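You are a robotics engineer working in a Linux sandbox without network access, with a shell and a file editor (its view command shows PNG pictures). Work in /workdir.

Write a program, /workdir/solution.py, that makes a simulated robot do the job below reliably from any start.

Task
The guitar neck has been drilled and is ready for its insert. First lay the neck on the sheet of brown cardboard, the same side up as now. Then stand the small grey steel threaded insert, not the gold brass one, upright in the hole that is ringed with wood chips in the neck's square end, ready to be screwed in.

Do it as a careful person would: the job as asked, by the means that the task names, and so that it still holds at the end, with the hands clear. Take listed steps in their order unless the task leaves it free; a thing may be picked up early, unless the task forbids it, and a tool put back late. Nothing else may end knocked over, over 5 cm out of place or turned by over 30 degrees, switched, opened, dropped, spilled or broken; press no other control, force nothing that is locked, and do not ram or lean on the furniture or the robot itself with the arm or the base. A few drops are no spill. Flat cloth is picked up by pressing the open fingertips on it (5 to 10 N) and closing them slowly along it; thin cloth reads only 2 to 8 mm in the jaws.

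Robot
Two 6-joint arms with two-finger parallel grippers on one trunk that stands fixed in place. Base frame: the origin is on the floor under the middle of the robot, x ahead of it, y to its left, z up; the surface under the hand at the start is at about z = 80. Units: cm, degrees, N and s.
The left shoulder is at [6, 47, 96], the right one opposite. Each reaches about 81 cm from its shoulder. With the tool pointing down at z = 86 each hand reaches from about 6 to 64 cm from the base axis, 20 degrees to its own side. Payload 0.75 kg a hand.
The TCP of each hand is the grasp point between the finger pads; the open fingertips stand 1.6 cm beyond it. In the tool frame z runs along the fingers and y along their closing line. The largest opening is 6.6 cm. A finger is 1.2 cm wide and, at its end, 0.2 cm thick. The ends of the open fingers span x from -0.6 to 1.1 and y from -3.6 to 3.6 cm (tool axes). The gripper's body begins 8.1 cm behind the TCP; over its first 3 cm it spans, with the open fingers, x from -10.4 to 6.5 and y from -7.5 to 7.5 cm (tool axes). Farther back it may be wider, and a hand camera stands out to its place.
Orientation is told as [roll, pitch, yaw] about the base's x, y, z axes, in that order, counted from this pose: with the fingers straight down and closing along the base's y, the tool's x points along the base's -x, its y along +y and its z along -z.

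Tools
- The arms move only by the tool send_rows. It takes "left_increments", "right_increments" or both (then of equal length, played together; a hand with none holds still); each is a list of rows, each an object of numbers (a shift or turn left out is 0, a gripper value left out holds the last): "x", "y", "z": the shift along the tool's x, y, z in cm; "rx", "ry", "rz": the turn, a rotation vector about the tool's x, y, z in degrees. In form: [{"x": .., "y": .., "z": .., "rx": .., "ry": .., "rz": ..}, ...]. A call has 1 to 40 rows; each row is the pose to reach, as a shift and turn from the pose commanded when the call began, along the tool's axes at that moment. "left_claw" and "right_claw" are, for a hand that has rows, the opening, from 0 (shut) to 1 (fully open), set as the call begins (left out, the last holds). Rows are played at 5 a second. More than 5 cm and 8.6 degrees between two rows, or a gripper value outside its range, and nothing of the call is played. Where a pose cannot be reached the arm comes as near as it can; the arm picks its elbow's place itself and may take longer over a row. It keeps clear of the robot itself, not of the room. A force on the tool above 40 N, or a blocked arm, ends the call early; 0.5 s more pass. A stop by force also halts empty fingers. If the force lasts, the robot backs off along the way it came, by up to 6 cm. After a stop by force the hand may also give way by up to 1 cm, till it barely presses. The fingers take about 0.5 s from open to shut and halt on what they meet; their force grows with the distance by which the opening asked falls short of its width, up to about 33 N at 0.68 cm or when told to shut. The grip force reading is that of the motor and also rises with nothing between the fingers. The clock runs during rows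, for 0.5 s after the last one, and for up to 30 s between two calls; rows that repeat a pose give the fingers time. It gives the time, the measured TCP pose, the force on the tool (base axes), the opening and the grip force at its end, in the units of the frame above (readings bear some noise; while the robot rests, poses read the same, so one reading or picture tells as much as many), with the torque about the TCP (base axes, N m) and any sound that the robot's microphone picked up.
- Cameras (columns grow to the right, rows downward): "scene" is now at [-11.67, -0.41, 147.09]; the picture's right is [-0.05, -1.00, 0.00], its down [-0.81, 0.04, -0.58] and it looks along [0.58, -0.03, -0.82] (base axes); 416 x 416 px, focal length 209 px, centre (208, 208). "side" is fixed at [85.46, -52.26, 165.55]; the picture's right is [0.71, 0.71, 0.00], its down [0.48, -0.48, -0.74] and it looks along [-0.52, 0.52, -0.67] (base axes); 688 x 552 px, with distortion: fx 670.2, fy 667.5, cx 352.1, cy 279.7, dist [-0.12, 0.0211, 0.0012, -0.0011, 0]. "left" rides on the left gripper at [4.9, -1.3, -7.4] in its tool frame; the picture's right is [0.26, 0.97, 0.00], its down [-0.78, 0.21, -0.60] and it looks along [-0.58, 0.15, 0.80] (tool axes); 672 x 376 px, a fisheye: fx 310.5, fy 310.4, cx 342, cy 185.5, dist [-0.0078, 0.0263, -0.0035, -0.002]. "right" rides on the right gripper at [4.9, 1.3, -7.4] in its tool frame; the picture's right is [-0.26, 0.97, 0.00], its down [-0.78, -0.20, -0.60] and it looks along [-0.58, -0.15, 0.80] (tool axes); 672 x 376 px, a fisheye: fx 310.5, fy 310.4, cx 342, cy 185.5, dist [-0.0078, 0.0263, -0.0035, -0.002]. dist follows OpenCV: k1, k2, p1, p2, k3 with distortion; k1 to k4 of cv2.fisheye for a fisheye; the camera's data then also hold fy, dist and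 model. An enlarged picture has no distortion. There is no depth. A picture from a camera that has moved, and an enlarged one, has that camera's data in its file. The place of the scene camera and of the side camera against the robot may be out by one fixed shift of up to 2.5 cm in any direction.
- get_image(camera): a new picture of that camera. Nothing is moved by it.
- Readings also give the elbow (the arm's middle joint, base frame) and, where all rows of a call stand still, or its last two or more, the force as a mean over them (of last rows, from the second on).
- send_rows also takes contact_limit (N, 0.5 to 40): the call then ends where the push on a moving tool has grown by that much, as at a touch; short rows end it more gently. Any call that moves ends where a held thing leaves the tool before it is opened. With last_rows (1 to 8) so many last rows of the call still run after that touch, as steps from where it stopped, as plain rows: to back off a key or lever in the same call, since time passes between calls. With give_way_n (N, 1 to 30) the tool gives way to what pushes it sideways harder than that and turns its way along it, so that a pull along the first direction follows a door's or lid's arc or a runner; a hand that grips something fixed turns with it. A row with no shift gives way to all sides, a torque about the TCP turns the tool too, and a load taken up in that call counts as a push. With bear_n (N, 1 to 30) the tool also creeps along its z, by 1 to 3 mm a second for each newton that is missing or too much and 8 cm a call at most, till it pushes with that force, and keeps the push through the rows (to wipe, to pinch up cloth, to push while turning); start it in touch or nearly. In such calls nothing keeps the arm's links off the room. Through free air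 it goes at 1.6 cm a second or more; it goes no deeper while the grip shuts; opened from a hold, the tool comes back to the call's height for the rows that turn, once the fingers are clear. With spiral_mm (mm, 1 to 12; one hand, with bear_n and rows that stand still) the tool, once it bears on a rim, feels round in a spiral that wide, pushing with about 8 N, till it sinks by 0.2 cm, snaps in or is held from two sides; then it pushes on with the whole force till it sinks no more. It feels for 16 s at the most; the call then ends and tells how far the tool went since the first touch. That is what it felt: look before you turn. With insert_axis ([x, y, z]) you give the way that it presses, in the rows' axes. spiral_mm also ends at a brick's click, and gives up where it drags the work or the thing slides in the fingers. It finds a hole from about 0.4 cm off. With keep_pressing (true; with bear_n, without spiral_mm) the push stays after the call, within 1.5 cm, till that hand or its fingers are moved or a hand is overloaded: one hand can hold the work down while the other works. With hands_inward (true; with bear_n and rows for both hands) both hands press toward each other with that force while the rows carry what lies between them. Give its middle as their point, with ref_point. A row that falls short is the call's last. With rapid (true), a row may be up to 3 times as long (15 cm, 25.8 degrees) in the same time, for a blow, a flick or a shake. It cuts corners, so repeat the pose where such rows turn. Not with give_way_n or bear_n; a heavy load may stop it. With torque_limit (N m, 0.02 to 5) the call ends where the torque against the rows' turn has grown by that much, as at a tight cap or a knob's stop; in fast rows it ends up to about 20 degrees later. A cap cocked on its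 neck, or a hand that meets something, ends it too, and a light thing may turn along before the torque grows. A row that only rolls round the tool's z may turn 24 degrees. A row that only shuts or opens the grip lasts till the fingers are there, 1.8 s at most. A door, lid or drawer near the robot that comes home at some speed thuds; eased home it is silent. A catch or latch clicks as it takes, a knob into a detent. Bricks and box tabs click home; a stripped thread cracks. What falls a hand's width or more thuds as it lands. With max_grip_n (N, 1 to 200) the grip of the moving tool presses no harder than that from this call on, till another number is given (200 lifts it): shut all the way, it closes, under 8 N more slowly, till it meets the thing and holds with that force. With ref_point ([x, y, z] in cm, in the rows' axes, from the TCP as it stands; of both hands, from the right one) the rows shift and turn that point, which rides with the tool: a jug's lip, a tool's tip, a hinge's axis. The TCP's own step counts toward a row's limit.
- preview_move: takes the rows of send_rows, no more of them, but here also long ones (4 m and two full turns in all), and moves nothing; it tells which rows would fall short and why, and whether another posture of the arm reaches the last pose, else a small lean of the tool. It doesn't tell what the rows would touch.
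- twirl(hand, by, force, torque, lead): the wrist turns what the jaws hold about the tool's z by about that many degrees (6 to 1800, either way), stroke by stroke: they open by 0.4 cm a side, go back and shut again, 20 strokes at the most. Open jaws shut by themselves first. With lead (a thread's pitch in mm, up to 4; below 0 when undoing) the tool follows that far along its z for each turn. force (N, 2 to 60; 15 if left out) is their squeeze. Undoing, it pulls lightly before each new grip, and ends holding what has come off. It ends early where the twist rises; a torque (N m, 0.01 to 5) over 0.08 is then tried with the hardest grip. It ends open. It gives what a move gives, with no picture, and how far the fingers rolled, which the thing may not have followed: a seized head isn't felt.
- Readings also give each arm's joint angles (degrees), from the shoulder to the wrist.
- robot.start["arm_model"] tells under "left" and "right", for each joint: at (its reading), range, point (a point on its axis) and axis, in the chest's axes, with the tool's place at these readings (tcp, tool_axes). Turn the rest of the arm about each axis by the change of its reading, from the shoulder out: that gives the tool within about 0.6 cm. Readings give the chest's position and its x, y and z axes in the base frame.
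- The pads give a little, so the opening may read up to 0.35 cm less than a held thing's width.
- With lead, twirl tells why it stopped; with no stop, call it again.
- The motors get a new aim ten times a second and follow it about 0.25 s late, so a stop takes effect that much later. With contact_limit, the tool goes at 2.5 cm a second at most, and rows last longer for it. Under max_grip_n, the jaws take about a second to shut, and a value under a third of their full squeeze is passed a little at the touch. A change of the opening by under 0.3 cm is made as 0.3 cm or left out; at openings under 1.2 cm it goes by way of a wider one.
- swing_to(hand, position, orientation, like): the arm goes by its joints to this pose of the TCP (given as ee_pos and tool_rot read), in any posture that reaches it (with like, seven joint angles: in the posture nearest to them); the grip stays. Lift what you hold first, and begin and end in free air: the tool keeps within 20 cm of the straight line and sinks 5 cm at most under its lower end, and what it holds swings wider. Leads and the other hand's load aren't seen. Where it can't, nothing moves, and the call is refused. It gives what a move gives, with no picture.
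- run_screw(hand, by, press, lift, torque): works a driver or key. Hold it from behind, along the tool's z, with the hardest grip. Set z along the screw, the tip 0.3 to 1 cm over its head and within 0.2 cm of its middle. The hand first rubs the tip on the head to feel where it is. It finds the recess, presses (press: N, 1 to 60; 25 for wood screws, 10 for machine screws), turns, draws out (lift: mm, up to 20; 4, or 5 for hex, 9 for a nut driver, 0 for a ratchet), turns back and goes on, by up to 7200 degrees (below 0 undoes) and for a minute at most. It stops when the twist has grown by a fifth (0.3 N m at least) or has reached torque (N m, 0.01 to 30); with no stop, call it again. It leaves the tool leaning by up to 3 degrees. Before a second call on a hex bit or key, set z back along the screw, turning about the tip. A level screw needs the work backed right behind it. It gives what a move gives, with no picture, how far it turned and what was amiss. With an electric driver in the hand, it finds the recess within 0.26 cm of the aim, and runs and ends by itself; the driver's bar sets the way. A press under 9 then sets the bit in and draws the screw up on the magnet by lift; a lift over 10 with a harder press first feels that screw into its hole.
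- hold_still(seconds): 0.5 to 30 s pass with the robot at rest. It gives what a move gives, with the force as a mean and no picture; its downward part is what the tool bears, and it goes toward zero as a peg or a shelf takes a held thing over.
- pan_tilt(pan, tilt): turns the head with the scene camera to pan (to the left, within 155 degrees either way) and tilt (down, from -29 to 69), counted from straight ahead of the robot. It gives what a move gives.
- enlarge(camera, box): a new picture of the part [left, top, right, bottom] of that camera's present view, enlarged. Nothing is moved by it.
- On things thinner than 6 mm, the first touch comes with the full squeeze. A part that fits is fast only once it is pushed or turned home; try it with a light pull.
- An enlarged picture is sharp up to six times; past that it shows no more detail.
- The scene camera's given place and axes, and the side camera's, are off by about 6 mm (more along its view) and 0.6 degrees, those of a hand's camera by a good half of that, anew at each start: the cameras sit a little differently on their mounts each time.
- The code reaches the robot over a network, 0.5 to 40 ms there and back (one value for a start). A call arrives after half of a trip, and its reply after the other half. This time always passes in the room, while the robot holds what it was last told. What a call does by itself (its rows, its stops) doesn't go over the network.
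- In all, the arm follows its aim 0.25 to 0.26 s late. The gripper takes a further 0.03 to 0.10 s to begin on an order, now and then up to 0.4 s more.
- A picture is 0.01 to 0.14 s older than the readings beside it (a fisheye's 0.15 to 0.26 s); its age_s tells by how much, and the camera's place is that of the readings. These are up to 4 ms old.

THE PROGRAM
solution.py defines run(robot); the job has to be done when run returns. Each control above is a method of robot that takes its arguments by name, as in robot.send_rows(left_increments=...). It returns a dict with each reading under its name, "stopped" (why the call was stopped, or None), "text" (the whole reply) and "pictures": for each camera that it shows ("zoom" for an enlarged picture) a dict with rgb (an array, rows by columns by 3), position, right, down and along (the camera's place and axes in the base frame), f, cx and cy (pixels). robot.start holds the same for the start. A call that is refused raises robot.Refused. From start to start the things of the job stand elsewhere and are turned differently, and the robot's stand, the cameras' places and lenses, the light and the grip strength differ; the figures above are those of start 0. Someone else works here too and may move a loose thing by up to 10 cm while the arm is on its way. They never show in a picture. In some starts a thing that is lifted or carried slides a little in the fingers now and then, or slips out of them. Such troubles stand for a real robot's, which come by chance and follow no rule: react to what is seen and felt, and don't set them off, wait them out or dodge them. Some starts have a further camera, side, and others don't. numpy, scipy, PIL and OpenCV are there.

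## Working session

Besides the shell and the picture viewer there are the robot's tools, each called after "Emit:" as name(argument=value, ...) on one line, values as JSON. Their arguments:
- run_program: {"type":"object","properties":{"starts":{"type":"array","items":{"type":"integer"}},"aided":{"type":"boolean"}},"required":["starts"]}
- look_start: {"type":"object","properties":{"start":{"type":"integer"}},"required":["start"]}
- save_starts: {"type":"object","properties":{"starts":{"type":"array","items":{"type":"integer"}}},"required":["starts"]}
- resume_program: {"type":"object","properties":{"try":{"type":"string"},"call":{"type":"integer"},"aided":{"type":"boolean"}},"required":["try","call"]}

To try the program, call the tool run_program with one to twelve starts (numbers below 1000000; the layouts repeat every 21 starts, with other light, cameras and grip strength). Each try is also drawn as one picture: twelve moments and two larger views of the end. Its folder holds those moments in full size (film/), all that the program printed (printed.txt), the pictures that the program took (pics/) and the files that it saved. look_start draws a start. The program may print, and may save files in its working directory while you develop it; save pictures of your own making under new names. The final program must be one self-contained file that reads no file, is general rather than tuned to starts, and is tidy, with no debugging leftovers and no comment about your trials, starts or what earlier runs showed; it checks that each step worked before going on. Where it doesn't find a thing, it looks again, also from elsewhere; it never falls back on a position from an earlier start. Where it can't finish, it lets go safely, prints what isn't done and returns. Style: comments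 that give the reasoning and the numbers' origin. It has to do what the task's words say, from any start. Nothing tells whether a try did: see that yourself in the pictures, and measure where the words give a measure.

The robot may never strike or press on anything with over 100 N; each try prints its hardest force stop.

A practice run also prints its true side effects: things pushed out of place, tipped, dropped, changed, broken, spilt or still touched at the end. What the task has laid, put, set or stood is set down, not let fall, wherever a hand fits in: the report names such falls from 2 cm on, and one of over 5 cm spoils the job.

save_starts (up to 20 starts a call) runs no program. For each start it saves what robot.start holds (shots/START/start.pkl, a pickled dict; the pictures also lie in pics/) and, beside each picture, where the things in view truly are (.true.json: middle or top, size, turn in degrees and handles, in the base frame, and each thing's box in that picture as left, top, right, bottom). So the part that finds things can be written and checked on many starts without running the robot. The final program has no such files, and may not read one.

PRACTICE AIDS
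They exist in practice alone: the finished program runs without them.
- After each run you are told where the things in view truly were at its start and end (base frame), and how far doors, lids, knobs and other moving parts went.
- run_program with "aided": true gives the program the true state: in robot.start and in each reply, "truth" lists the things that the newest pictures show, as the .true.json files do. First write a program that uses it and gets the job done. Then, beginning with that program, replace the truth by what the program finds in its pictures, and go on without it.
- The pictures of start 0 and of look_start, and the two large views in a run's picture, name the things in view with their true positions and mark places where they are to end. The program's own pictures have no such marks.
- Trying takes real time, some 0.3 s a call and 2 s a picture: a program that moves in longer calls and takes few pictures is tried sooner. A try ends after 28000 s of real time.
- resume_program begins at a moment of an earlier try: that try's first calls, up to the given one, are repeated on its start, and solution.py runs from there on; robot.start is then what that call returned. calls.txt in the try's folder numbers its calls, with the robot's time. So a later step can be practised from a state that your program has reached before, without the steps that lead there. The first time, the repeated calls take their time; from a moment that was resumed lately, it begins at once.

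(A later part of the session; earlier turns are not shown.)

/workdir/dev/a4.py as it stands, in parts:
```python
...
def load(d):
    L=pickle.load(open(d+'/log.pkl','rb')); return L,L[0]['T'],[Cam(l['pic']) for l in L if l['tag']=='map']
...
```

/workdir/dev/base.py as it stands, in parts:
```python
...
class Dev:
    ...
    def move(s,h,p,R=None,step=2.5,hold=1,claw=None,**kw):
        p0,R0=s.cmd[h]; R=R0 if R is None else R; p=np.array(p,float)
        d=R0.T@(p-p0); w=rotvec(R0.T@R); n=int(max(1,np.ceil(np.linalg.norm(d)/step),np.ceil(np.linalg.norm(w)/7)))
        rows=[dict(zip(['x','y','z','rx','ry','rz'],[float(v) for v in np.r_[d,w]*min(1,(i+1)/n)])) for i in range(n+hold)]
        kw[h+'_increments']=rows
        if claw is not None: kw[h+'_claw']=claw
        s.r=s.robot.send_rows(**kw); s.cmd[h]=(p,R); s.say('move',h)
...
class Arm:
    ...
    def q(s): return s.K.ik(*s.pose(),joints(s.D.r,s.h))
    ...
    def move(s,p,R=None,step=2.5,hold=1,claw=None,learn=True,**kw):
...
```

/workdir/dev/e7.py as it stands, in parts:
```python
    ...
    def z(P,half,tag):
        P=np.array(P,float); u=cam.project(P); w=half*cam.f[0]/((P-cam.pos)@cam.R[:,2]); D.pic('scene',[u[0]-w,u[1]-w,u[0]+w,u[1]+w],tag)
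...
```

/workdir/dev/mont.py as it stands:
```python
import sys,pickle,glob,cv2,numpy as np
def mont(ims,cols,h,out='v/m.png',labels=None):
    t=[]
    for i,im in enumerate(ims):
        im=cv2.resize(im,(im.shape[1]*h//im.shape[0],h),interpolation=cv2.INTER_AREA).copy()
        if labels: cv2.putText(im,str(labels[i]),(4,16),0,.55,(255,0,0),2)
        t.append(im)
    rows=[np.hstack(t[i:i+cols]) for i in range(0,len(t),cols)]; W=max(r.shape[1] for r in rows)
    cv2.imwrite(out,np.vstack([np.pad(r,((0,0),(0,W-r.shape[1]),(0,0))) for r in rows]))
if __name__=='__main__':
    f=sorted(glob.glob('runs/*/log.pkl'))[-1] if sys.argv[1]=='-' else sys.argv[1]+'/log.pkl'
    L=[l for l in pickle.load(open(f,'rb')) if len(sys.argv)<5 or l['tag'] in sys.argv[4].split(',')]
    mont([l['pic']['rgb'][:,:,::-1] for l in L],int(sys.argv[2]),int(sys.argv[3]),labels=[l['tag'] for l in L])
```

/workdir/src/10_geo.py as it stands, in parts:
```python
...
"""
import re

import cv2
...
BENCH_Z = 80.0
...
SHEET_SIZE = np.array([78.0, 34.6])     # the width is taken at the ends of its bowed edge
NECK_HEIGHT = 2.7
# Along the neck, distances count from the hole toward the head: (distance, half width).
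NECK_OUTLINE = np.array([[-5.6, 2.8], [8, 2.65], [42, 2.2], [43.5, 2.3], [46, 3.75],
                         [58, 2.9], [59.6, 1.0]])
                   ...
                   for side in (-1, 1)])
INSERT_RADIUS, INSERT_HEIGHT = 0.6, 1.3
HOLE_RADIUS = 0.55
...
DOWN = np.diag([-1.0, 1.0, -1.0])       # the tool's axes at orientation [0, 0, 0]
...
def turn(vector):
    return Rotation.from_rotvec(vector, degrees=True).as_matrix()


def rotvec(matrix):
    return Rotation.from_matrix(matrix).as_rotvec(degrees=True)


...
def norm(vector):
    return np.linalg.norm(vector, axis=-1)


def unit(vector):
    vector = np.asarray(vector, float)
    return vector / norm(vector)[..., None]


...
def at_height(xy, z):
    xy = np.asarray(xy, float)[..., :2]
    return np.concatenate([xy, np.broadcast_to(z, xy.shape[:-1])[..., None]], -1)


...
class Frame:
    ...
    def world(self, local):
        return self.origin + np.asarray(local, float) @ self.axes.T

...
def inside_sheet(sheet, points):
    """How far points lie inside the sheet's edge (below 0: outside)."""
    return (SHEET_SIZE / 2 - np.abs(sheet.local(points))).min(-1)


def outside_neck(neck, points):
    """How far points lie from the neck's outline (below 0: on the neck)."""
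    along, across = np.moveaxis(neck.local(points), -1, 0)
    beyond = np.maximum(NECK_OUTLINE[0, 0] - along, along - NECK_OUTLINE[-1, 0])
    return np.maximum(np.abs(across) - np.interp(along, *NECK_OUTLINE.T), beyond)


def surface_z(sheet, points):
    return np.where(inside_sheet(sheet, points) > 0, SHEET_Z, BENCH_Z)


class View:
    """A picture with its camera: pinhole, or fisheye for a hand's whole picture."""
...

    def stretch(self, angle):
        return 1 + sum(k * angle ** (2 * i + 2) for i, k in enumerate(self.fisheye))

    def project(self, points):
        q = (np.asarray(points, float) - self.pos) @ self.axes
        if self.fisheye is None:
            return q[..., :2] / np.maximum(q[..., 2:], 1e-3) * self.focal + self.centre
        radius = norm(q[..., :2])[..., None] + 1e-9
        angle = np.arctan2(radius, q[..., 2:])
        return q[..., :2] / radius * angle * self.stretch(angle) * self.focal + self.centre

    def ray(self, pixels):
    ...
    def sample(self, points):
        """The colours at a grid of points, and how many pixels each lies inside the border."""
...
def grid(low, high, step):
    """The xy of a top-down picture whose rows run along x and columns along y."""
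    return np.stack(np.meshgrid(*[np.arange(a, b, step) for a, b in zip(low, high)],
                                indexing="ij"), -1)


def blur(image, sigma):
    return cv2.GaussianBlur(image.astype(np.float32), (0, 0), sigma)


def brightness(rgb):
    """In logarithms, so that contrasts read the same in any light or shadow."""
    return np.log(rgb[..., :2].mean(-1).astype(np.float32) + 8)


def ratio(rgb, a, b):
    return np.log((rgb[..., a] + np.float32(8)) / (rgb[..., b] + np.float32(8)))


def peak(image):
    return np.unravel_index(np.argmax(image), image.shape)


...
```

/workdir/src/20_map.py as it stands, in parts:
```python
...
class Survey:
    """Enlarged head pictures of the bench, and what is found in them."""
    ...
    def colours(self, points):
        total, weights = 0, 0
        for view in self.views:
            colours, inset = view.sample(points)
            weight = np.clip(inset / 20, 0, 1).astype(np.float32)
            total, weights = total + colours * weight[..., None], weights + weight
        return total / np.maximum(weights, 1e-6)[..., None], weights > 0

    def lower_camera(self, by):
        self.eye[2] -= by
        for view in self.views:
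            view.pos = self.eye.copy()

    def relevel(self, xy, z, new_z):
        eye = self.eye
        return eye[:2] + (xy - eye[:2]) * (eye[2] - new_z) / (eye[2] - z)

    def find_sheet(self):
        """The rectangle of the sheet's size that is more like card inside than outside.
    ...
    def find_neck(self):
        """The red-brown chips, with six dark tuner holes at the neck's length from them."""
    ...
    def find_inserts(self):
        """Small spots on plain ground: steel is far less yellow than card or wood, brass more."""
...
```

```bash
cd /workdir; cat > dev/t1.py <<'E'
import sys,pickle,time
exec(open('src/10_geo.py').read()+open('src/20_map.py').read())
np.set_printoptions(precision=2,suppress=True,linewidth=200)
for s in (0,1,3,4,5,6,7,8,9,10):
    L=pickle.load(open(f'runs/020_start{s}/log.pkl','rb')); T=L[0]['T']; S=Survey([View(l['pic']) for l in L if l['tag']=='map'])
    a=S.find_neck(); sc=S.scale; S.lower_camera((S.eye[2]-82.7)*(1-1/sc)); S.find_neck(); b=S.find_sheet(); F=S.find_inserts()
    F=[f for f in F if f[4]<.15 and abs(f[1])>.15 and f[2]<-.2]
    st=[f for f in F if f[1]<0 and inside_sheet(S.sheet,f[0])>0][0][0]; br=[f for f in F if f[1]>0 and inside_sheet(S.sheet,f[0])>0][0][0]
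    m=np.array([S.neck.origin,st,br])@[1,1j]; t=np.array([T['neck heel hole']['top'][:2],T['steel threaded insert']['centre'][:2],T['brass threaded insert']['centre'][:2]])@[1,1j]
    g,o=np.polyfit(m,t,1); w=lambda p:g*(p@np.array([1,1j]))+o
    # sheet edges
    out=[]
    for ax,sg,other in((0,1,0),(0,-1,0),(1,1,0),(1,-1,0),(1,1,33),(1,-1,33)):
        d=np.arange(-3,3,.1); o_=np.arange(-4,4,.2)+other; loc=np.zeros((len(d),len(o_),2)); loc[...,ax]=sg*(SHEET_SIZE[ax]/2+d[:,None]); loc[...,1-ax]=o_
        y=ratio(S.colours(at_height(S.sheet.world(loc),80.4))[0],1,2).mean(1); k=np.argmin(np.convolve(y,[1,1,0,-1,-1],'valid'))+2; out.append(SHEET_SIZE[ax]/2+d[k])
    print(s,'%.2f %.2f sc %.3f resid scale %.3f'%(a,b,sc,abs(g)),'sheet err',np.round(w(S.sheet.origin)-np.array(T['cardboard sheet']['centre'][:2])@[1,1j],1),np.array(out),len(F),np.abs(S.dbg[0]-S.dbg[0][0])[1:],[np.array(f[1:]) for f in F if f[1]<0])
E
python3 dev/t1.py
```

```text
0 1.02 0.69 sc 1.009 resid scale 0.977 sheet err (0.3-1.3j) [41.3 38.8 18.6 20.  17.5 19.4] 3 [47.52 47.56 51.58 51.59 55.62 55.65] [array([-0.41, -0.41,  2.38,  0.  ,  0.46]), array([-0.25, -0.22,  2.21,  0.09,  0.33])]
1 1.01 0.68 sc 0.997 resid scale 0.977 sheet err (0.7-1.1j) [41.5 38.8 18.8 17.5 18.2 17.7] 2 [47.56 47.58 51.61 51.59 55.63 55.62] [array([-0.39, -0.5 ,  2.45,  0.  ,  0.42])]
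3 0.92 0.69 sc 1.002 resid scale 0.978 sheet err (0.3-0.5j) [40.2 39.5 18.3 18.2 17.8 17.5] 2 [47.48 47.56 51.57 51.6  55.63 55.67] [array([-0.42, -0.54,  2.27,  0.  ,  0.58])]
4 1.15 0.74 sc 0.999 resid scale 0.985 sheet err (-0.6+1.4j) [38.5 41.7 17.6 18.  17.7 17.2] 4 [47.54 47.54 51.59 51.58 55.65 55.64] [array([-0.44, -0.4 ,  2.81,  0.  ,  0.66])]
5 0.66 0.67 sc 1.006 resid scale 0.972 sheet err (0.4-1.3j) [41.3 38.7 18.6 17.6 18.1 17.7] 2 [47.54 47.5  51.62 51.57] [array([-0.4 , -0.44,  2.39,  0.  ,  0.49])]
6 0.86 0.84 sc 0.990 resid scale 0.989 sheet err (-0.1-0.2j) [39.7 39.4 17.9 18.  17.2 17.3] 5 [47.51 47.54 51.58 51.6  55.65 55.67] [array([-0.41, -0.51,  2.4 ,  0.  ,  0.58]), array([-0.34, -0.28,  2.66,  0.08,  0.44]), array([-0.22, -0.26,  1.53,  0.08,  0.44]), array([-0.21, -0.35,  2.12,  0.13,  0.42])]
7 1.03 0.74 sc 1.002 resid scale 0.987 sheet err (-0.5-0.1j) [39.8 39.7 17.6 18.3 17.5 17.2] 2 [47.52 47.53 51.59 51.58 55.65 55.65] [array([-0.41, -0.55,  2.82,  0.  ,  0.52])]
8 1.14 0.76 sc 0.996 resid scale 0.991 sheet err (-0.3+0j) [39.8 39.7 17.6 18.1 17.7 16.8] 2 [47.53 47.54 51.59 51.59 55.66 55.64] [array([-0.4 , -0.56,  2.71,  0.  ,  0.53])]
9 0.88 0.68 sc 0.991 resid scale 0.973 sheet err (-0.1-1j) [41.6 38.7 18.1 18.1 18.4 17.4] 2 [47.6  47.58 51.63 51.59 55.63 55.6 ] [array([-0.41, -0.52,  2.77,  0.  ,  0.51])]
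10 0.91 0.69 sc 0.998 resid scale 0.972 sheet err 1.7j [38.7 41.6 18.1 17.8 18.1 20. ] 5 [47.59 47.57 51.62 51.59 55.62 55.61] [array([-0.4 , -0.56,  2.82,  0.  ,  0.52]), array([-0.32, -0.27,  3.44,  0.09,  0.39]), array([-0.23, -0.27,  2.1 ,  0.08,  0.39]), array([-0.18, -0.32,  1.59,  0.13,  0.37])]
```

```bash
cd /workdir; python3 - <<'E'
s=open('src/10_geo.py').read()
a=s.index('NECK_OUTLINE ='); b=s.index('INSERT_RADIUS')
s=s[:a]+'''NECK_OUTLINE = np.array([[-5.6, 2.8], [7, 2.65], [41.3, 2.2], [43, 2.3], [45.3, 3.7],
                         [57, 2.9], [58.5, 1.0]])
TUNERS = np.array([[d, side * w] for d, w in ((46.55, 2.15), (50.55, 1.97), (54.55, 1.8))
                   for side in (-1, 1)])
'''+s[b:]
s=s.replace('''    def stretch(self''','''    def move(self, pivot, shift, rotation):
        self.pos = pivot + shift + rotation @ (self.pos - pivot)
        self.axes = rotation @ self.axes

    def moved(self, pivot, shift, rotation):
        other = copy.copy(self)
        other.move(pivot, shift, rotation)
        return other

    def stretch(self''').replace('import re\n','import copy\nimport itertools\nimport re\n')
open('src/10_geo.py','w').write(s)
E
cat > src/30_reg.py <<'E'


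# ---------------------------------------------------------------- a hand's picture on the map

def bare_ground(rgb):
    """Wood or card, as against the black arms, the grey floor and coloured tools."""
    red = rgb[..., 0]
    return (red > 0.4 * np.percentile(red, 90)) & (red > 1.25 * rgb[..., 2]) & (red > rgb[..., 1])


def pattern(rgb, mask, sigma):
    """The grain of one size in brightness and in hue, evened out in contrast; 0 off the mask."""
    mask = cv2.erode(mask.astype(np.uint8), np.ones((3, 3), np.uint8)).astype(np.float32)

    def smooth(image, width):
        return blur(image * mask, width) / (blur(mask, width) + 1e-4)

    layers = []
    for image in (brightness(rgb), ratio(rgb, 1, 2)):
        grain = smooth(image, sigma) - smooth(image, 3.5 * sigma)
        layers.append(grain * mask / np.sqrt(smooth(grain ** 2, 6 * sigma) + 0.008 ** 2))
    return np.dstack(layers), mask > 0


class Patch:
    """The part of the map that a hand's camera sees, at one coarseness."""

    def __init__(self, survey, view, step, margin):
        height = view.pos[2] - BENCH_Z
        reach = 2.2 * height                    # farther out the view is too flat to match
        xy = grid(view.pos[:2] - reach - margin, view.pos[:2] + reach + margin, 1.0)
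        rows, cols = np.nonzero((view.sample(at_height(xy, BENCH_Z))[1] > 0)
                                & (norm(xy - view.pos[:2]) < reach))
        xy = grid(xy[rows.min(), cols.min()] - margin, xy[rows.max(), cols.max()] + margin, step)
        self.step, self.reach = step, reach
        self.points = at_height(xy, surface_z(survey.sheet, xy))
        rgb, seen = survey.colours(self.points)
        # Standing things look different from the two cameras, and hide what is behind them.
        flat = np.minimum(outside_neck(survey.neck, xy), outside_neck(
            survey.neck, survey.relevel(xy, BENCH_Z, BENCH_Z + NECK_HEIGHT))) > 0.5
        self.flat = flat & seen
        self.map, self.mask = pattern(rgb, self.flat & bare_ground(rgb), 1.0)

    def seen_by(self, view):
        rgb, inset = view.sample(self.points)
        near = norm(self.points[..., :2] - view.pos[:2]) < self.reach
        usable = near & (inset > 2)
        ground = np.zeros_like(usable)
        ground[usable] = bare_ground(rgb[usable])
        return rgb, ground

    def refine(self, view, rounds):
        """Gauss-Newton on the camera's six freedoms. Returns the view and the correlation."""
        score = 0.0
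        for _ in range(rounds):
            rgb, ground = self.seen_by(view)
            image, mask = pattern(rgb, ground & self.flat, 1.0)
            mask = cv2.erode((mask & self.mask).astype(np.uint8), np.ones((3, 3), np.uint8)) > 0
            if mask.sum() * self.step ** 2 < 40:
                return view, 0.0
            slope = np.stack(np.gradient((image + self.map) / 2, self.step, axis=(0, 1)), -1)[mask]
            a, b = image[mask], self.map[mask]
            score = (a * b).sum() / np.sqrt((a * a).sum() * (b * b).sum())
            # A ray's end that sinks by dz also slides along the ground by dz * (x, y) / z.
            arm = (self.points[mask] - view.pos)[:, None]
            sink = -(slope * arm[..., :2]).sum(-1, keepdims=True) / arm[..., 2:]
            by_shift = np.concatenate([slope, sink], -1)
            jacobian = np.concatenate([by_shift, np.radians(np.cross(arm, by_shift))], -1)
            weight = 1 / (1 + (a - b) ** 2)
            jacobian, weighted = jacobian.reshape(-1, 6), (jacobian * weight[..., None]).reshape(-1, 6)
            change = np.linalg.solve(weighted.T @ jacobian + np.eye(6), weighted.T @ (a - b).ravel())
            change *= 1.6                       # noise in the slopes makes the plain step short
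            view = view.moved(view.pos, change[:3], turn(change[3:]))
            if np.abs(change).max() < 0.1 * self.step:
                break
        return view, score


def match_to_map(survey, view, pivot, tilts, margin):
    """Where the camera truly is on the map: tries turns about the pivot and shifts, then refines."""
    coarse, pad = Patch(survey, view, 0.35, margin + 2), int(margin / 0.35)
    guesses = []
    for tilt in itertools.product(tilts, repeat=3):
        tried = view.moved(pivot, 0, turn(tilt))
        image, mask = pattern(*coarse.seen_by(tried), 1.0)
        fit = cv2.matchTemplate(coarse.map, image[pad:-pad, pad:-pad], cv2.TM_CCORR)
        shift = at_height((np.array(peak(fit)) - pad) * coarse.step, 0.0)
        guesses.append((fit.max() / np.sqrt(mask.sum() + 1), tried.moved(pivot, shift, np.eye(3))))
    guesses.sort(key=lambda guess: -guess[0])
    results = [coarse.refine(guess, 12) for _, guess in guesses[:6]]
    view, score = max(results, key=lambda result: result[1])
    sc=[round(float(r[1]),2) for r in results]
    for step in (0.18, 0.09):
        if score > 0.2:
            view, score = Patch(survey, view, step, 1).refine(view, 10); sc.append(round(float(score),2))
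    return view, sc
E
cat > dev/t2.py <<'E'
import sys,pickle,time
exec(open('src/10_geo.py').read()+open('src/20_map.py').read()+open('src/30_reg.py').read())
np.set_printoptions(precision=2,suppress=True,linewidth=200)
for s in map(int,sys.argv[1:]):
    L=pickle.load(open(f'runs/020_start{s}/log.pkl','rb')); T=L[0]['T']; S=Survey([View(l['pic']) for l in L if l['tag']=='map'])
    a=S.find_neck(); sc=S.scale; S.lower_camera((S.eye[2]-82.7)*(1-1/sc)); S.find_neck(); b=S.find_sheet()
    print(s,'hole err',S.neck.origin-T['neck heel hole']['top'][:2],'sheet err',S.sheet.origin-T['cardboard sheet']['centre'][:2])
    for l in L:
        if l['tag']=='hover':
            v=View(l['pic']); p=np.array(l['own'][l['cam']+'_ee_pos']); t=time.time()
            w,sc=match_to_map(S,v,p,(-5,-2.5,0,2.5,5),5.5); dR=w.axes@v.axes.T; dp=w.pos-dR@(v.pos-p)-p
            print('  ',l['cam'],'dR',rotvec(dR),'dp',dp,sc,'%.1fs'%(time.time()-t))
E
python3 dev/t2.py 0 1 3 4 5 6 7 8 9 10
```

```text
0 hole err [ 0.1  -0.77] sheet err [ 0.72 -0.41]Traceback (most recent call last):
  File "/workdir/dev/t2.py", line 10, in <module>
    v=View(l['pic']); p=np.array(l['own'][l['cam']+'_ee_pos']); t=time.time()
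                                 ~~~~~~~~^^^^^^^^^^^^^^^^^^^^
KeyError: 'left_ee_pos'
```

```bash
cd /workdir; sed -i "s/l\['own'\]/l['r']/" dev/t2.py; python3 dev/t2.py 0 1 3 4 5 6 7 8 9 10
```

```text
0 hole err [ 0.1  -0.77] sheet err [ 0.72 -0.41]
   left dR [ 2.31 -1.44 -3.13] dp [ 0.55 -0.89 -0.23] [0.81, 0.81, 0.81, 0.81, 0.81, 0.57, 0.8, 0.77] 4.2s
   left dR [ 1.71 -1.21 -4.05] dp [ 0.01  0.3  -0.36] [0.78, 0.76, 0.78, 0.77, 0.77, 0.77, 0.8, 0.77] 3.3s
   right dR [-1.33 -3.58  7.49] dp [ 0.24 -0.97  0.26] [0.8, 0.81, 0.63, 0.8, 0.81, 0.57, 0.75, 0.65] 4.6s
   right dR [-1.95 -4.99  7.12] dp [-0.16 -1.49 -0.19] [0.88, 0.88, 0.88, 0.88, 0.87, 0.88, 0.89, 0.83] 3.4s
1 hole err [0.96 0.97] sheet err [1.51 0.68]
   left dR [-0.94  2.5   0.87] dp [ 0.77  0.66 -0.32] [0.76, 0.76, 0.76, 0.76, 0.44, 0.66, 0.75, 0.68] 4.4s
   left dR [-1.08  2.71  1.32] dp [1.07 0.44 0.05] [0.43, 0.62, 0.51, 0.34, 0.32, 0.44, 0.54, 0.63] 3.3s
   right dR [ 0.18 -0.33 -2.06] dp [-0.34  0.84  0.08] [0.82, 0.82, 0.82, 0.82, 0.7, 0.82, 0.76, 0.68] 4.3s
   right dR [-0.14 -0.36 -2.52] dp [-0.18  0.62  0.06] [0.8, 0.8, 0.8, 0.8, 0.8, 0.79, 0.82, 0.79] 3.5s
3 hole err [-0.93 -0.82] sheet err [-0.7 -0.9]
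   left dR [-0.25 -2.58 -0.93] dp [-1.17 -1.69 -0.55] [0.68, 0.68, 0.69, 0.49, 0.54, 0.68, 0.61, 0.51] 4.4s
   left dR [-0.25 -2.34 -1.08] dp [-1.11 -0.14 -0.47] [0.59, 0.61, 0.6, 0.6, 0.6, 0.6, 0.45, 0.48] 3.4s
   right dR [-3.45 -2.11 -1.34] dp [-0.39 -0.85  0.44] [0.81, 0.81, 0.81, 0.81, 0.81, 0.81, 0.77, 0.67] 4.3s
   right dR [-3.59  0.86  0.02] dp [-1.15 -0.96 -0.11] [0.79, 0.77, 0.8, 0.76, 0.79, 0.8, 0.81, 0.79] 3.9s
4 hole err [0.74 0.34] sheet err [0.43 0.85]
   left dR [ 0.75 -0.22  1.21] dp [0.88 0.48 0.23] [0.78, 0.78, 0.79, 0.78, 0.78, 0.78, 0.73, 0.66] 3.8s
   left dR [0.99 0.45 1.05] dp [0.77 0.64 0.31] [0.61, 0.39, 0.26, 0.55, 0.72, 0.54, 0.66, 0.65] 3.8s
   right dR [ 1.59 -0.95 -0.32] dp [ 0.69  0.87 -0.03] [0.74, 0.74, 0.74, 0.74, 0.74, 0.74, 0.78, 0.74] 4.0s
   right dR [ 0.85 -0.97 -0.73] dp [0.8 0.6 0. ] [0.65, 0.65, 0.69, 0.69, 0.6, 0.69, 0.71, 0.72] 3.4s
5 hole err [-0.28  1.03] sheet err [0.16 0.92]
   left dR [ 0.03 -1.   -1.81] dp [-0.24  0.74  0.14] [0.81, 0.82, 0.81, 0.82, 0.82, 0.82, 0.82, 0.74] 4.2s
   left dR [ 0.15 -1.56 -1.39] dp [-0.28  0.87  0.12] [0.88, 0.88, 0.88, 0.88, 0.87, 0.87, 0.88, 0.85] 3.7s
   right dR [ 1.27  3.36 -2.97] dp [0.17 0.88 1.16] [0.86, 0.66, 0.77, 0.71, 0.72, 0.78, 0.71, 0.67] 4.0s
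6 hole err [-0.96  1.63] sheet err [-1.22  1.55]
   left dR [ 1.25 -2.56 -0.7 ] dp [-0.84  1.03 -0.38] [0.78, 0.79, 0.72, 0.81, 0.78, 0.79, 0.79, 0.72] 3.3s
   right dR [ 1.04  0.29 -1.54] dp [-0.1   2.34 -0.13] [0.85, 0.85, 0.85, 0.85, 0.85, 0.85, 0.76, 0.57] 3.8s
   right dR [ 0.87  0.6  -1.76] dp [0.13 2.3  0.19] [0.83, 0.83, 0.84, 0.83, 0.83, 0.83, 0.81, 0.67] 3.3s
7 hole err [1.94 0.48] sheet err [1.48 0.57]
   left dR [ 1.1  -0.96  1.11] dp [ 2.28  0.45 -0.14] [0.77, 0.77, 0.54, 0.77, 0.63, 0.56, 0.72, 0.68] 4.1s
   left dR [ 1.88 -3.42  0.71] dp [ 1.32 -3.44 -0.24] [0.61, 0.59, 0.62, 0.61, 0.58, 0.61, 0.43, 0.23] 3.4s
   right dR [-1.15  0.51  2.63] dp [2.07 0.12 0.27] [0.88, 0.88, 0.75, 0.75, 0.88, 0.88, 0.83, 0.72] 4.4s
   right dR [-0.54  0.15  3.29] dp [1.76 0.21 0.09] [0.87, 0.87, 0.87, 0.86, 0.87, 0.87, 0.87, 0.83] 3.6s
8 hole err [-1.63  1.4 ] sheet err [-2.29  1.19]
   left dR [ 1.72  0.54 -1.65] dp [-1.4   1.87 -0.27] [0.63, 0.65, 0.64, 0.64, 0.41, 0.64, 0.65, 0.62] 4.6s
   left dR [ 4.32 -0.13 -4.39] dp [-1.46  2.73  0.64] [0.24, 0.35, 0.28, 0.35, 0.36, 0.25, 0.32, 0.23] 3.2s
   right dR [ 1.7   3.37 -4.91] dp [-2.28  1.51 -0.3 ] [0.69, 0.68, 0.69, 0.67, 0.69, 0.68, 0.66, 0.63] 4.2s
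   right dR [ 2.68  3.22 -4.88] dp [-1.76  1.58  0.08] [0.53, 0.55, 0.52, 0.55, 0.55, 0.55, 0.53, 0.6] 4.0s
9 hole err [0.76 3.  ] sheet err [0.67 3.37]
   left dR [-0.11 -5.48 -0.65] dp [0.29 1.66 0.22] [0.78, 0.61, 0.61, 0.56, 0.77, 0.57, 0.78, 0.74] 4.4s
   left dR [ 0.31 -4.8  -1.79] dp [-0.14  2.03 -0.03] [0.52, 0.48, 0.52, 0.53, 0.49, 0.55, 0.74, 0.72] 2.9s
   right dR [ 1.65 -0.11  2.16] dp [ 0.54  2.99 -0.44] [0.8, 0.79, 0.77, 0.83, 0.63, 0.7, 0.84, 0.74] 4.3s
   right dR [ 1.18 -1.53  1.69] dp [ 0.7   2.99 -0.41] [0.75, 0.75, 0.75, 0.76, 0.74, 0.74, 0.89, 0.85] 3.6s
10 hole err [ 0.67 -0.26] sheet err [0.73 0.15]
   left dR [ 2.96 -2.32 -0.52] dp [ 1.14 -0.03 -0.17] [0.75, 0.75, 0.56, 0.64, 0.75, 0.69, 0.65, 0.57] 5.2s
   left dR [ 2.7  -1.86 -2.07] dp [ 0.74  0.01 -0.55] [0.74, 0.71, 0.64, 0.75, 0.73, 0.74, 0.78, 0.74] 2.5s
   right dR [ 1.09 -1.74  4.07] dp [ 0.5  -0.27  0.15] [0.81, 0.82, 0.81, 0.82, 0.82, 0.82, 0.72, 0.63] 4.4s
   right dR [ 0.19 -3.38  2.94] dp [ 0.58 -0.69  0.03] [0.81, 0.81, 0.81, 0.81, 0.81, 0.81, 0.81, 0.73] 3.5s
```

```bash
cd /workdir; cat > /tmp/x.py <<'E'
import sys,pickle,time
exec(open('src/10_geo.py').read()+open('src/20_map.py').read()+open('src/30_reg.py').read())
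np.set_printoptions(precision=2,suppress=True,linewidth=200)
rows=[]
for s,i in((3,0),(8,0),(3,2)):
    L=pickle.load(open(f'runs/020_start{s}/log.pkl','rb')); T=L[0]['T']; S=Survey([View(l['pic']) for l in L if l['tag']=='map'])
    a=S.find_neck(); sc=S.scale; S.lower_camera((S.eye[2]-82.7)*(1-1/sc)); S.find_neck(); b=S.find_sheet()
    H=[l for l in L if l['tag']=='hover']; row=[]
    for k in (i,i+1):
        l=H[k]; v=View(l['pic']); p=np.array(l['r'][l['cam']+'_ee_pos']); print(l['r'][l['cam']+'_joint angles'])
        if k==i: w,sc=match_to_map(S,v,p,(-5,-2.5,0,2.5,5),5.5); dR=w.axes@v.axes.T; dp=w.pos-dR@(v.pos-p)-p
        else:
            w=v.moved(p,dp,dR)
            for st in(.35,.18,.09): w,sc=Patch(S,w,st,1).refine(w,25); dR=w.axes@v.axes.T; print(st,sc,rotvec(dR),w.pos-dR@(v.pos-p)-p)
        P=Patch(S,w,.12,1); rgb,g=P.seen_by(w); im,m=pattern(rgb,g&P.flat,1.)
        o=np.dstack([im[...,0],P.map[...,0],P.map[...,0]])*60+128
        t=np.hstack([rgb*g[...,None],o]).clip(0,255).astype(np.uint8); row.append(np.pad(t,((0,420),(0,700),(0,0)))[:420,:620])
    rows.append(np.hstack(row))
cv2.imwrite('v/m.png',np.vstack(rows)[:,:,::-1])
E
python3 /tmp/x.py
```

```text
[60.7, 36.4, 0.0, 61.5, 2.3, 78.9, -29.7]
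[56.4, 29.3, 0.0, 89.3, 22.3, 42.7, -47.4]
0.35 0.38655227 [-1.15 -3.58 -0.59] [-1.48 -1.62 -0.81]
0.18 0.49449986 [-1.54 -3.1  -0.54] [-1.26 -1.54 -0.53]
0.09 0.52262056 [-0.8  -2.85 -0.7 ] [-1.21 -1.59 -0.5 ]
[54.2, 17.2, 0.0, 92.8, 3.0, 67.3, -37.5]
[47.4, 14.6, 0.0, 112.2, 31.0, 38.8, -65.6]
0.35 0.4467739 [ 1.79  1.43 -2.72] [-1.64  1.63 -0.15]
0.18 0.601221 [ 1.38  1.28 -2.9 ] [-1.69  1.51 -0.26]
0.09 0.6212726 [ 1.04  1.04 -2.64] [-1.79  1.51 -0.32]
[28.4, -7.0, 0.0, 123.3, 4.8, 61.8, -63.4]
[13.9, -4.8, 0.0, 135.2, 37.1, 49.0, -101.1]
0.35 0.39215672 [-1.89  0.07  1.02] [ 1.56 -1.86  0.51]
0.18 0.2392674 [-2.04  0.78  1.59] [ 1.68 -2.07  0.85]
0.09 0.10480847 [-1.51  0.79  2.28] [ 1.92 -2.15  0.64]
```

View /workdir/v/m.png

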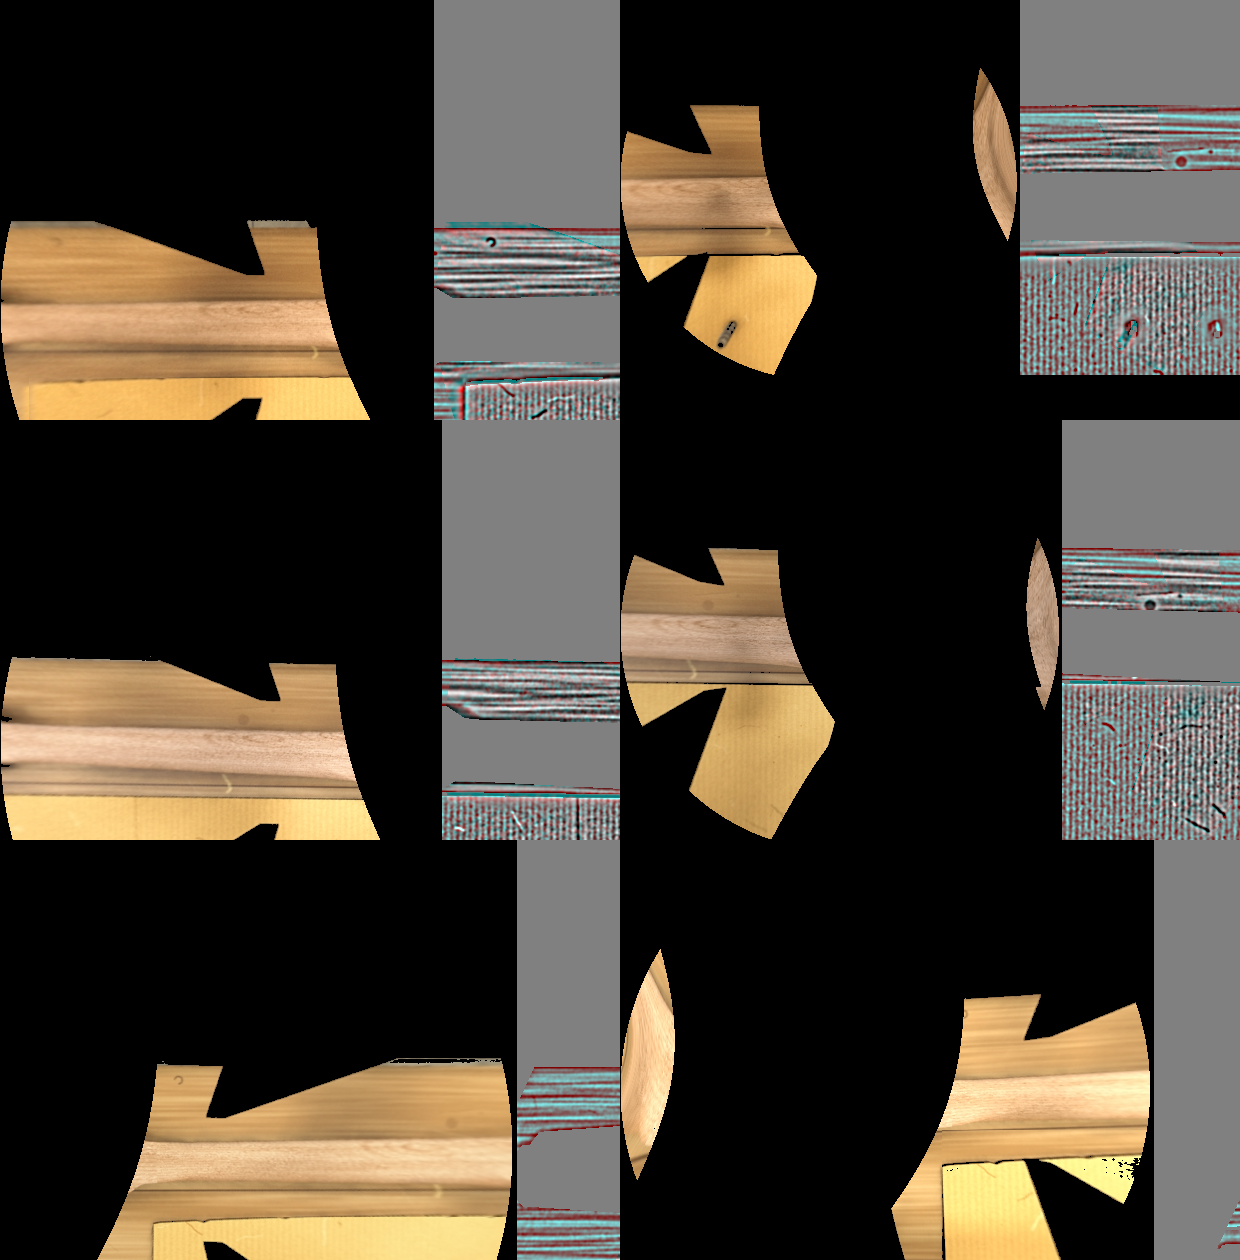

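```bash
cd /workdir; python3 - <<'E'
s=open('src/10_geo.py').read()
s=s.replace("angle = np.arctan2(radius, q[..., 2:])\n","angle = np.minimum(np.arctan2(radius, q[..., 2:]), 1.5)   # the lens model folds back later\n")
open('src/10_geo.py','w').write(s)
s=open('src/30_reg.py').read()
s=s.replace("return (red > 0.4 * np.percentile(red, 90)) & (red > 1.25 * rgb[..., 2]) & (red > rgb[..., 1])","lit = red > 0.4 * np.percentile(red, 90)\n    return lit & (red > 1.25 * rgb[..., 2]) & (red > 0.96 * rgb[..., 1])")
open('src/30_reg.py','w').write(s)
E
python3 dev/t2.py 0 1 3 4 5 6 7 8 9 10 | cut -c1-130
```

```text
0 hole err [ 0.1  -0.77] sheet err [ 0.72 -0.41]
   left dR [ 2.31 -1.44 -3.13] dp [ 0.55 -0.89 -0.23] [0.81, 0.81, 0.81, 0.81, 0.81, 0.57, 0.8, 0.77] 4.2s
   left dR [ 1.66 -1.32 -4.05] dp [-0.02 -1.16 -0.37] [0.78, 0.79, 0.78, 0.79, 0.78, 0.78, 0.87, 0.87] 1.9s
   right dR [-1.33 -3.58  7.49] dp [ 0.24 -0.97  0.26] [0.8, 0.81, 0.63, 0.8, 0.81, 0.57, 0.75, 0.65] 4.7s
   right dR [-1.96 -4.99  7.12] dp [-0.16 -1.48 -0.19] [0.89, 0.89, 0.89, 0.89, 0.89, 0.89, 0.89, 0.83] 2.2s
1 hole err [0.96 0.97] sheet err [1.51 0.68]
   left dR [-0.94  2.5   0.87] dp [ 0.77  0.66 -0.32] [0.76, 0.76, 0.76, 0.76, 0.44, 0.66, 0.75, 0.68] 4.1s
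   left dR [-1.25  2.69  1.26] dp [1.07 0.47 0.03] [0.75, 0.71, 0.6, 0.51, 0.72, 0.6, 0.78, 0.8] 1.8s
   right dR [ 0.18 -0.33 -2.06] dp [-0.34  0.84  0.08] [0.82, 0.82, 0.82, 0.82, 0.7, 0.82, 0.76, 0.68] 4.1s
   right dR [-0.16 -0.35 -2.52] dp [-0.18  0.62  0.06] [0.79, 0.79, 0.8, 0.8, 0.8, 0.79, 0.84, 0.79] 2.1s
3 hole err [-0.93 -0.82] sheet err [-0.7 -0.9]
   left dR [-0.25 -2.58 -0.93] dp [-1.17 -1.69 -0.55] [0.68, 0.68, 0.69, 0.49, 0.54, 0.68, 0.61, 0.51] 4.4s
   left dR [ 0.   -2.68 -0.82] dp [-1.18 -1.64 -0.43] [0.72, 0.7, 0.73, 0.74, 0.72, 0.74, 0.7, 0.69] 1.7s
   right dR [-3.45 -2.11 -1.34] dp [-0.39 -0.85  0.44] [0.81, 0.81, 0.81, 0.81, 0.81, 0.81, 0.77, 0.67] 4.2s
   right dR [-3.59  0.86  0.03] dp [-1.15 -0.96 -0.11] [0.79, 0.79, 0.79, 0.8, 0.8, 0.79, 0.83, 0.78] 2.2s
4 hole err [0.74 0.34] sheet err [0.43 0.85]
   left dR [ 0.75 -0.22  1.21] dp [0.88 0.48 0.23] [0.78, 0.78, 0.79, 0.78, 0.78, 0.78, 0.73, 0.66] 3.9s
   left dR [0.7  0.39 0.99] dp [0.77 0.68 0.27] [0.72, 0.67, 0.63, 0.72, 0.47, 0.72, 0.81, 0.77] 1.9s
   right dR [ 1.59 -0.95 -0.32] dp [ 0.69  0.87 -0.03] [0.74, 0.74, 0.74, 0.74, 0.74, 0.74, 0.78, 0.74] 4.1s
   right dR [ 0.92 -1.   -0.71] dp [ 0.8   0.59 -0.01] [0.77, 0.76, 0.77, 0.76, 0.76, 0.76, 0.85, 0.84] 1.9s
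5 hole err [-0.28  1.03] sheet err [0.16 0.92]
   left dR [ 0.03 -1.   -1.81] dp [-0.24  0.74  0.14] [0.81, 0.82, 0.81, 0.82, 0.82, 0.82, 0.82, 0.74] 4.2s
   left dR [ 0.14 -1.56 -1.39] dp [-0.28  0.88  0.12] [0.88, 0.88, 0.88, 0.87, 0.88, 0.87, 0.88, 0.85] 2.1s
   right dR [ 1.75  3.16 -2.66] dp [0.2  0.73 1.02] [0.8, 0.89, 0.89, 0.89, 0.78, 0.89, 0.89, 0.82] 2.0s
6 hole err [-0.96  1.63] sheet err [-1.22  1.55]
   left dR [ 1.16 -2.59 -0.75] dp [-0.84  1.05 -0.4 ] [0.84, 0.86, 0.85, 0.85, 0.72, 0.79, 0.86, 0.79] 1.8s
   right dR [ 1.04  0.29 -1.54] dp [-0.1   2.34 -0.13] [0.85, 0.85, 0.85, 0.85, 0.85, 0.85, 0.76, 0.57] 3.6s
   right dR [ 0.87  0.6  -1.76] dp [0.13 2.3  0.19] [0.84, 0.84, 0.85, 0.84, 0.84, 0.84, 0.8, 0.66] 1.9s
7 hole err [1.94 0.48] sheet err [1.48 0.57]
   left dR [ 1.1  -0.96  1.11] dp [ 2.28  0.45 -0.14] [0.77, 0.77, 0.54, 0.77, 0.63, 0.56, 0.72, 0.68] 3.8s
   left dR [1.01 0.06 0.45] dp [ 1.99  0.39 -0.18] [0.63, 0.61, 0.64, 0.77, 0.64, 0.64, 0.75, 0.77] 1.8s
   right dR [-1.15  0.51  2.63] dp [2.07 0.13 0.27] [0.88, 0.88, 0.75, 0.74, 0.88, 0.88, 0.83, 0.72] 4.2s
   right dR [-0.55  0.15  3.28] dp [1.76 0.21 0.09] [0.87, 0.86, 0.87, 0.87, 0.87, 0.87, 0.88, 0.83] 2.2s
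8 hole err [-1.63  1.4 ] sheet err [-2.29  1.19]
   left dR [ 1.72  0.54 -1.65] dp [-1.4   1.87 -0.27] [0.63, 0.65, 0.64, 0.64, 0.41, 0.64, 0.65, 0.62] 4.5s
   left dR [ 4.23 -1.34 -3.98] dp [-1.83  0.1   0.62] [0.37, 0.39, 0.32, 0.33, 0.35, 0.27, 0.34, 0.23] 2.4s
   right dR [ 1.7   3.37 -4.91] dp [-2.28  1.51 -0.3 ] [0.69, 0.68, 0.69, 0.67, 0.69, 0.68, 0.66, 0.63] 4.1s
   right dR [ 2.35  3.34 -4.98] dp [-1.76  1.63  0.14] [0.68, 0.68, 0.68, 0.68, 0.69, 0.68, 0.75, 0.74] 1.9s
9 hole err [0.76 3.  ] sheet err [0.67 3.37]
   left dR [-0.11 -5.48 -0.65] dp [0.29 1.66 0.22] [0.78, 0.61, 0.61, 0.56, 0.77, 0.57, 0.78, 0.74] 4.3s
   left dR [ 0.36 -4.79 -1.79] dp [-0.14  2.02 -0.03] [0.72, 0.72, 0.71, 0.72, 0.72, 0.49, 0.85, 0.85] 1.6s
   right dR [ 1.66 -0.12  2.17] dp [ 0.55  2.98 -0.45] [0.76, 0.8, 0.8, 0.64, 0.78, 0.77, 0.83, 0.73] 4.8s
   right dR [ 1.18 -1.54  1.69] dp [ 0.7   3.   -0.41] [0.77, 0.73, 0.75, 0.75, 0.72, 0.76, 0.88, 0.85] 2.3s
10 hole err [ 0.67 -0.26] sheet err [0.73 0.15]
   left dR [ 2.96 -2.32 -0.52] dp [ 1.14 -0.03 -0.17] [0.75, 0.75, 0.56, 0.64, 0.75, 0.69, 0.65, 0.57] 5.1s
   left dR [ 2.69 -1.86 -2.08] dp [ 0.75  0.01 -0.55] [0.76, 0.73, 0.59, 0.75, 0.74, 0.76, 0.79, 0.76] 1.5s
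   right dR [ 1.09 -1.74  4.07] dp [ 0.5  -0.27  0.15] [0.81, 0.82, 0.81, 0.82, 0.82, 0.82, 0.72, 0.63] 4.4s
   right dR [ 0.19 -3.38  2.94] dp [ 0.58 -0.69  0.03] [0.81, 0.81, 0.8, 0.81, 0.82, 0.81, 0.81, 0.73] 2.0s
```

```bash
cd /workdir; python3 - <<'E'
import sys,pickle; sys.path.insert(0,'dev')
from mont import mont
import numpy as np,cv2
ims=[];lab=[]
for s in (0,4):
    L=pickle.load(open(f'runs/020_start{s}/log.pkl','rb')); H=[l for l in L if l['tag']=='hover']
    for l,cs in ((H[0],[(245,106),(448,156)]),(H[2],[(248,162),(432,120)])):
        for (u,v) in cs: ims.append(cv2.resize(l['pic']['rgb'][v-40:v+40,u-40:u+40,::-1],None,fx=4,fy=4,interpolation=cv2.INTER_CUBIC)); lab.append(f"{s}{l['cam']}")
L=pickle.load(open('runs/009_start3/log.pkl','rb')); print([(l['tag'],l['box']) for l in L])
x=[l for l in L if l['box'] is not None][:4]; ims+=[l['pic']['rgb'][:,:,::-1] for l in x]; lab+=[l['tag'] for l in x]
mont(ims,4,300,labels=lab)
E
```

```text
[('hover', None), ('tipL', array([200.,  55., 280., 135.])), ('tipR', array([410., 110., 490., 190.])), ('shut', array([290.,  70., 400., 180.])), ('half', array([270.,  50., 420., 200.])), ('above', array([270.,  50., 420., 200.])), ('at', array([290.,  70., 400., 180.])), ('held', array([290.,  70., 400., 180.])), ('lifted', array([290.,  70., 400., 180.])), ('overhole', array([290.,  70., 400., 180.]))]
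```

View /workdir/v/m.png

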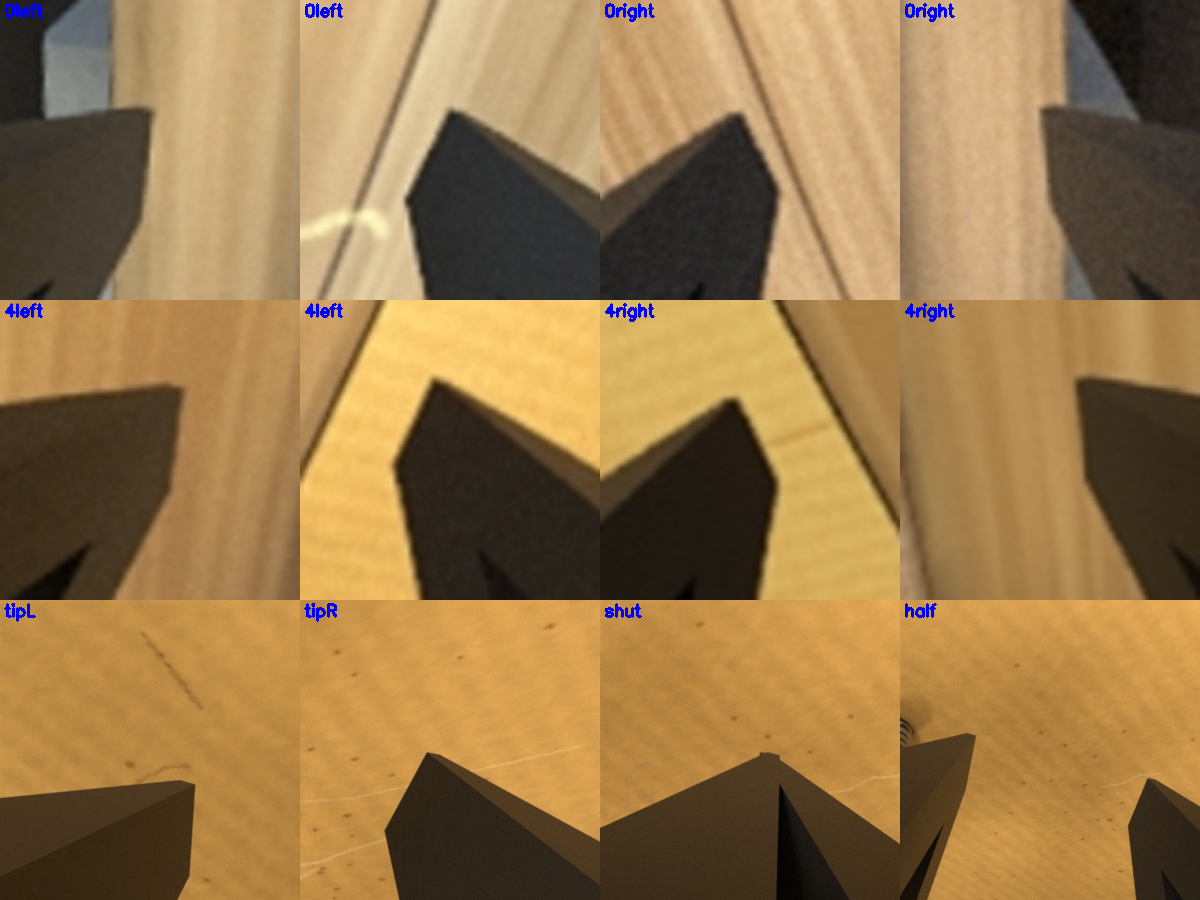

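```bash
cd /workdir; cat > src/35_tips.py <<'E'


# ---------------------------------------------------------------- what a hand's camera finds

def fingertip_corner(view, expected, inward):
    """The pixel of a fingertip's inner corner: the black tip's farthest reach up and inward."""
    fine, half = 4, 22
    corner = np.round(expected).astype(int) - half
    red = view.rgb[corner[1]:corner[1] + 2 * half, corner[0]:corner[0] + 2 * half, 0]
    red = cv2.resize(red, None, fx=fine, fy=fine, interpolation=cv2.INTER_CUBIC)
    dark = (red < np.percentile(red, [10, 75]).mean()).astype(np.uint8)
    _, labels, stats, _ = cv2.connectedComponentsWithStats(dark)
    pixels = np.argwhere(labels == 1 + np.argmax(stats[1:, cv2.CC_STAT_AREA]))[:, ::-1]
    reach = pixels @ inward
    return corner + (pixels[reach > reach.max() - 1.5].mean(0) + 0.5) / fine - 0.5
E
cat > /tmp/x.py <<'E'
import sys,pickle,time
exec(open('src/10_geo.py').read()+open('src/35_tips.py').read())
np.set_printoptions(precision=2,suppress=True,linewidth=200)
for h in('left','right'):
    O=[];U=[]
    for s in range(40):
        r=pickle.load(open(f'shots/{s}/start.pkl','rb')); v=View(r['pictures'][h]); p=np.array(r[h+'_ee_pos']); R=Rotation.from_euler('xyz',r[h+'_tool_rot'],degrees=True).as_matrix()@DOWN
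        C=np.array([[1.05,-3.3,1.5],[1.05,3.3,1.5]]); u=v.project(p+C@R.T); w=v.project(p+(C+[[1,1,0],[1,-1,0]]*np.array(.1))@R.T)
        f=np.array([fingertip_corner(v,u[i],unit(w[i]-u[i])) for i in(0,1)]); d=v.ray(f)@R; c=R.T@(v.pos-p)
        o=least_squares(lambda x:(unit(np.array([[x[0],x[1]-3.3,x[2]],[x[0],x[1]+3.3,x[2]]])-c)-d).ravel()*310,[1,0,1.5])
        O.append([*o.x,norm(o.fun),*c]); U.append(np.r_[f.ravel(),(f-u).ravel(),v.focal[0],v.centre])
    O=np.array(O); U=np.array(U); print(h,np.median(O,0),np.percentile(O,[5,95],axis=0),np.median(U,0),np.percentile(U,[5,95],axis=0),sep='\n')
E
python3 /tmp/x.py
```

```text
left
[ 0.92  0.11  1.81  0.64  4.85 -1.27 -7.37]
[[ 0.14 -0.33  1.19  0.03  4.75 -1.38 -7.39]
 [ 1.2   0.44  3.54 19.04  4.94 -1.19 -7.34]]
[252.08  95.66 441.37 144.3    4.84   0.14  -3.29   1.15 310.5  342.   185.5 ]
[[234.82  75.78 425.89 137.02 -12.09 -21.7  -18.45  -7.12 310.5  342.   185.5 ]
 [270.32 104.18 451.14 151.06  21.74   9.73   7.04   6.99 310.5  342.   185.5 ]]
right
[ 0.86 -0.06  1.72  0.47  4.86  1.27 -7.41]
[[ 0.16 -0.39  1.08  0.08  4.77  1.22 -7.44]
 [ 1.32  0.3   3.   17.04  4.93  1.35 -7.39]]
[243.52 145.77 433.02  97.37   4.96   2.    -3.57   1.67 310.5  342.   185.5 ]
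[[229.6  136.9  412.73  78.06 -10.61  -7.99 -22.19 -18.45 310.5  342.   185.5 ]
 [252.33 151.69 449.08 108.16  12.02   9.12  10.88  13.28 310.5  342.   185.5 ]]
```

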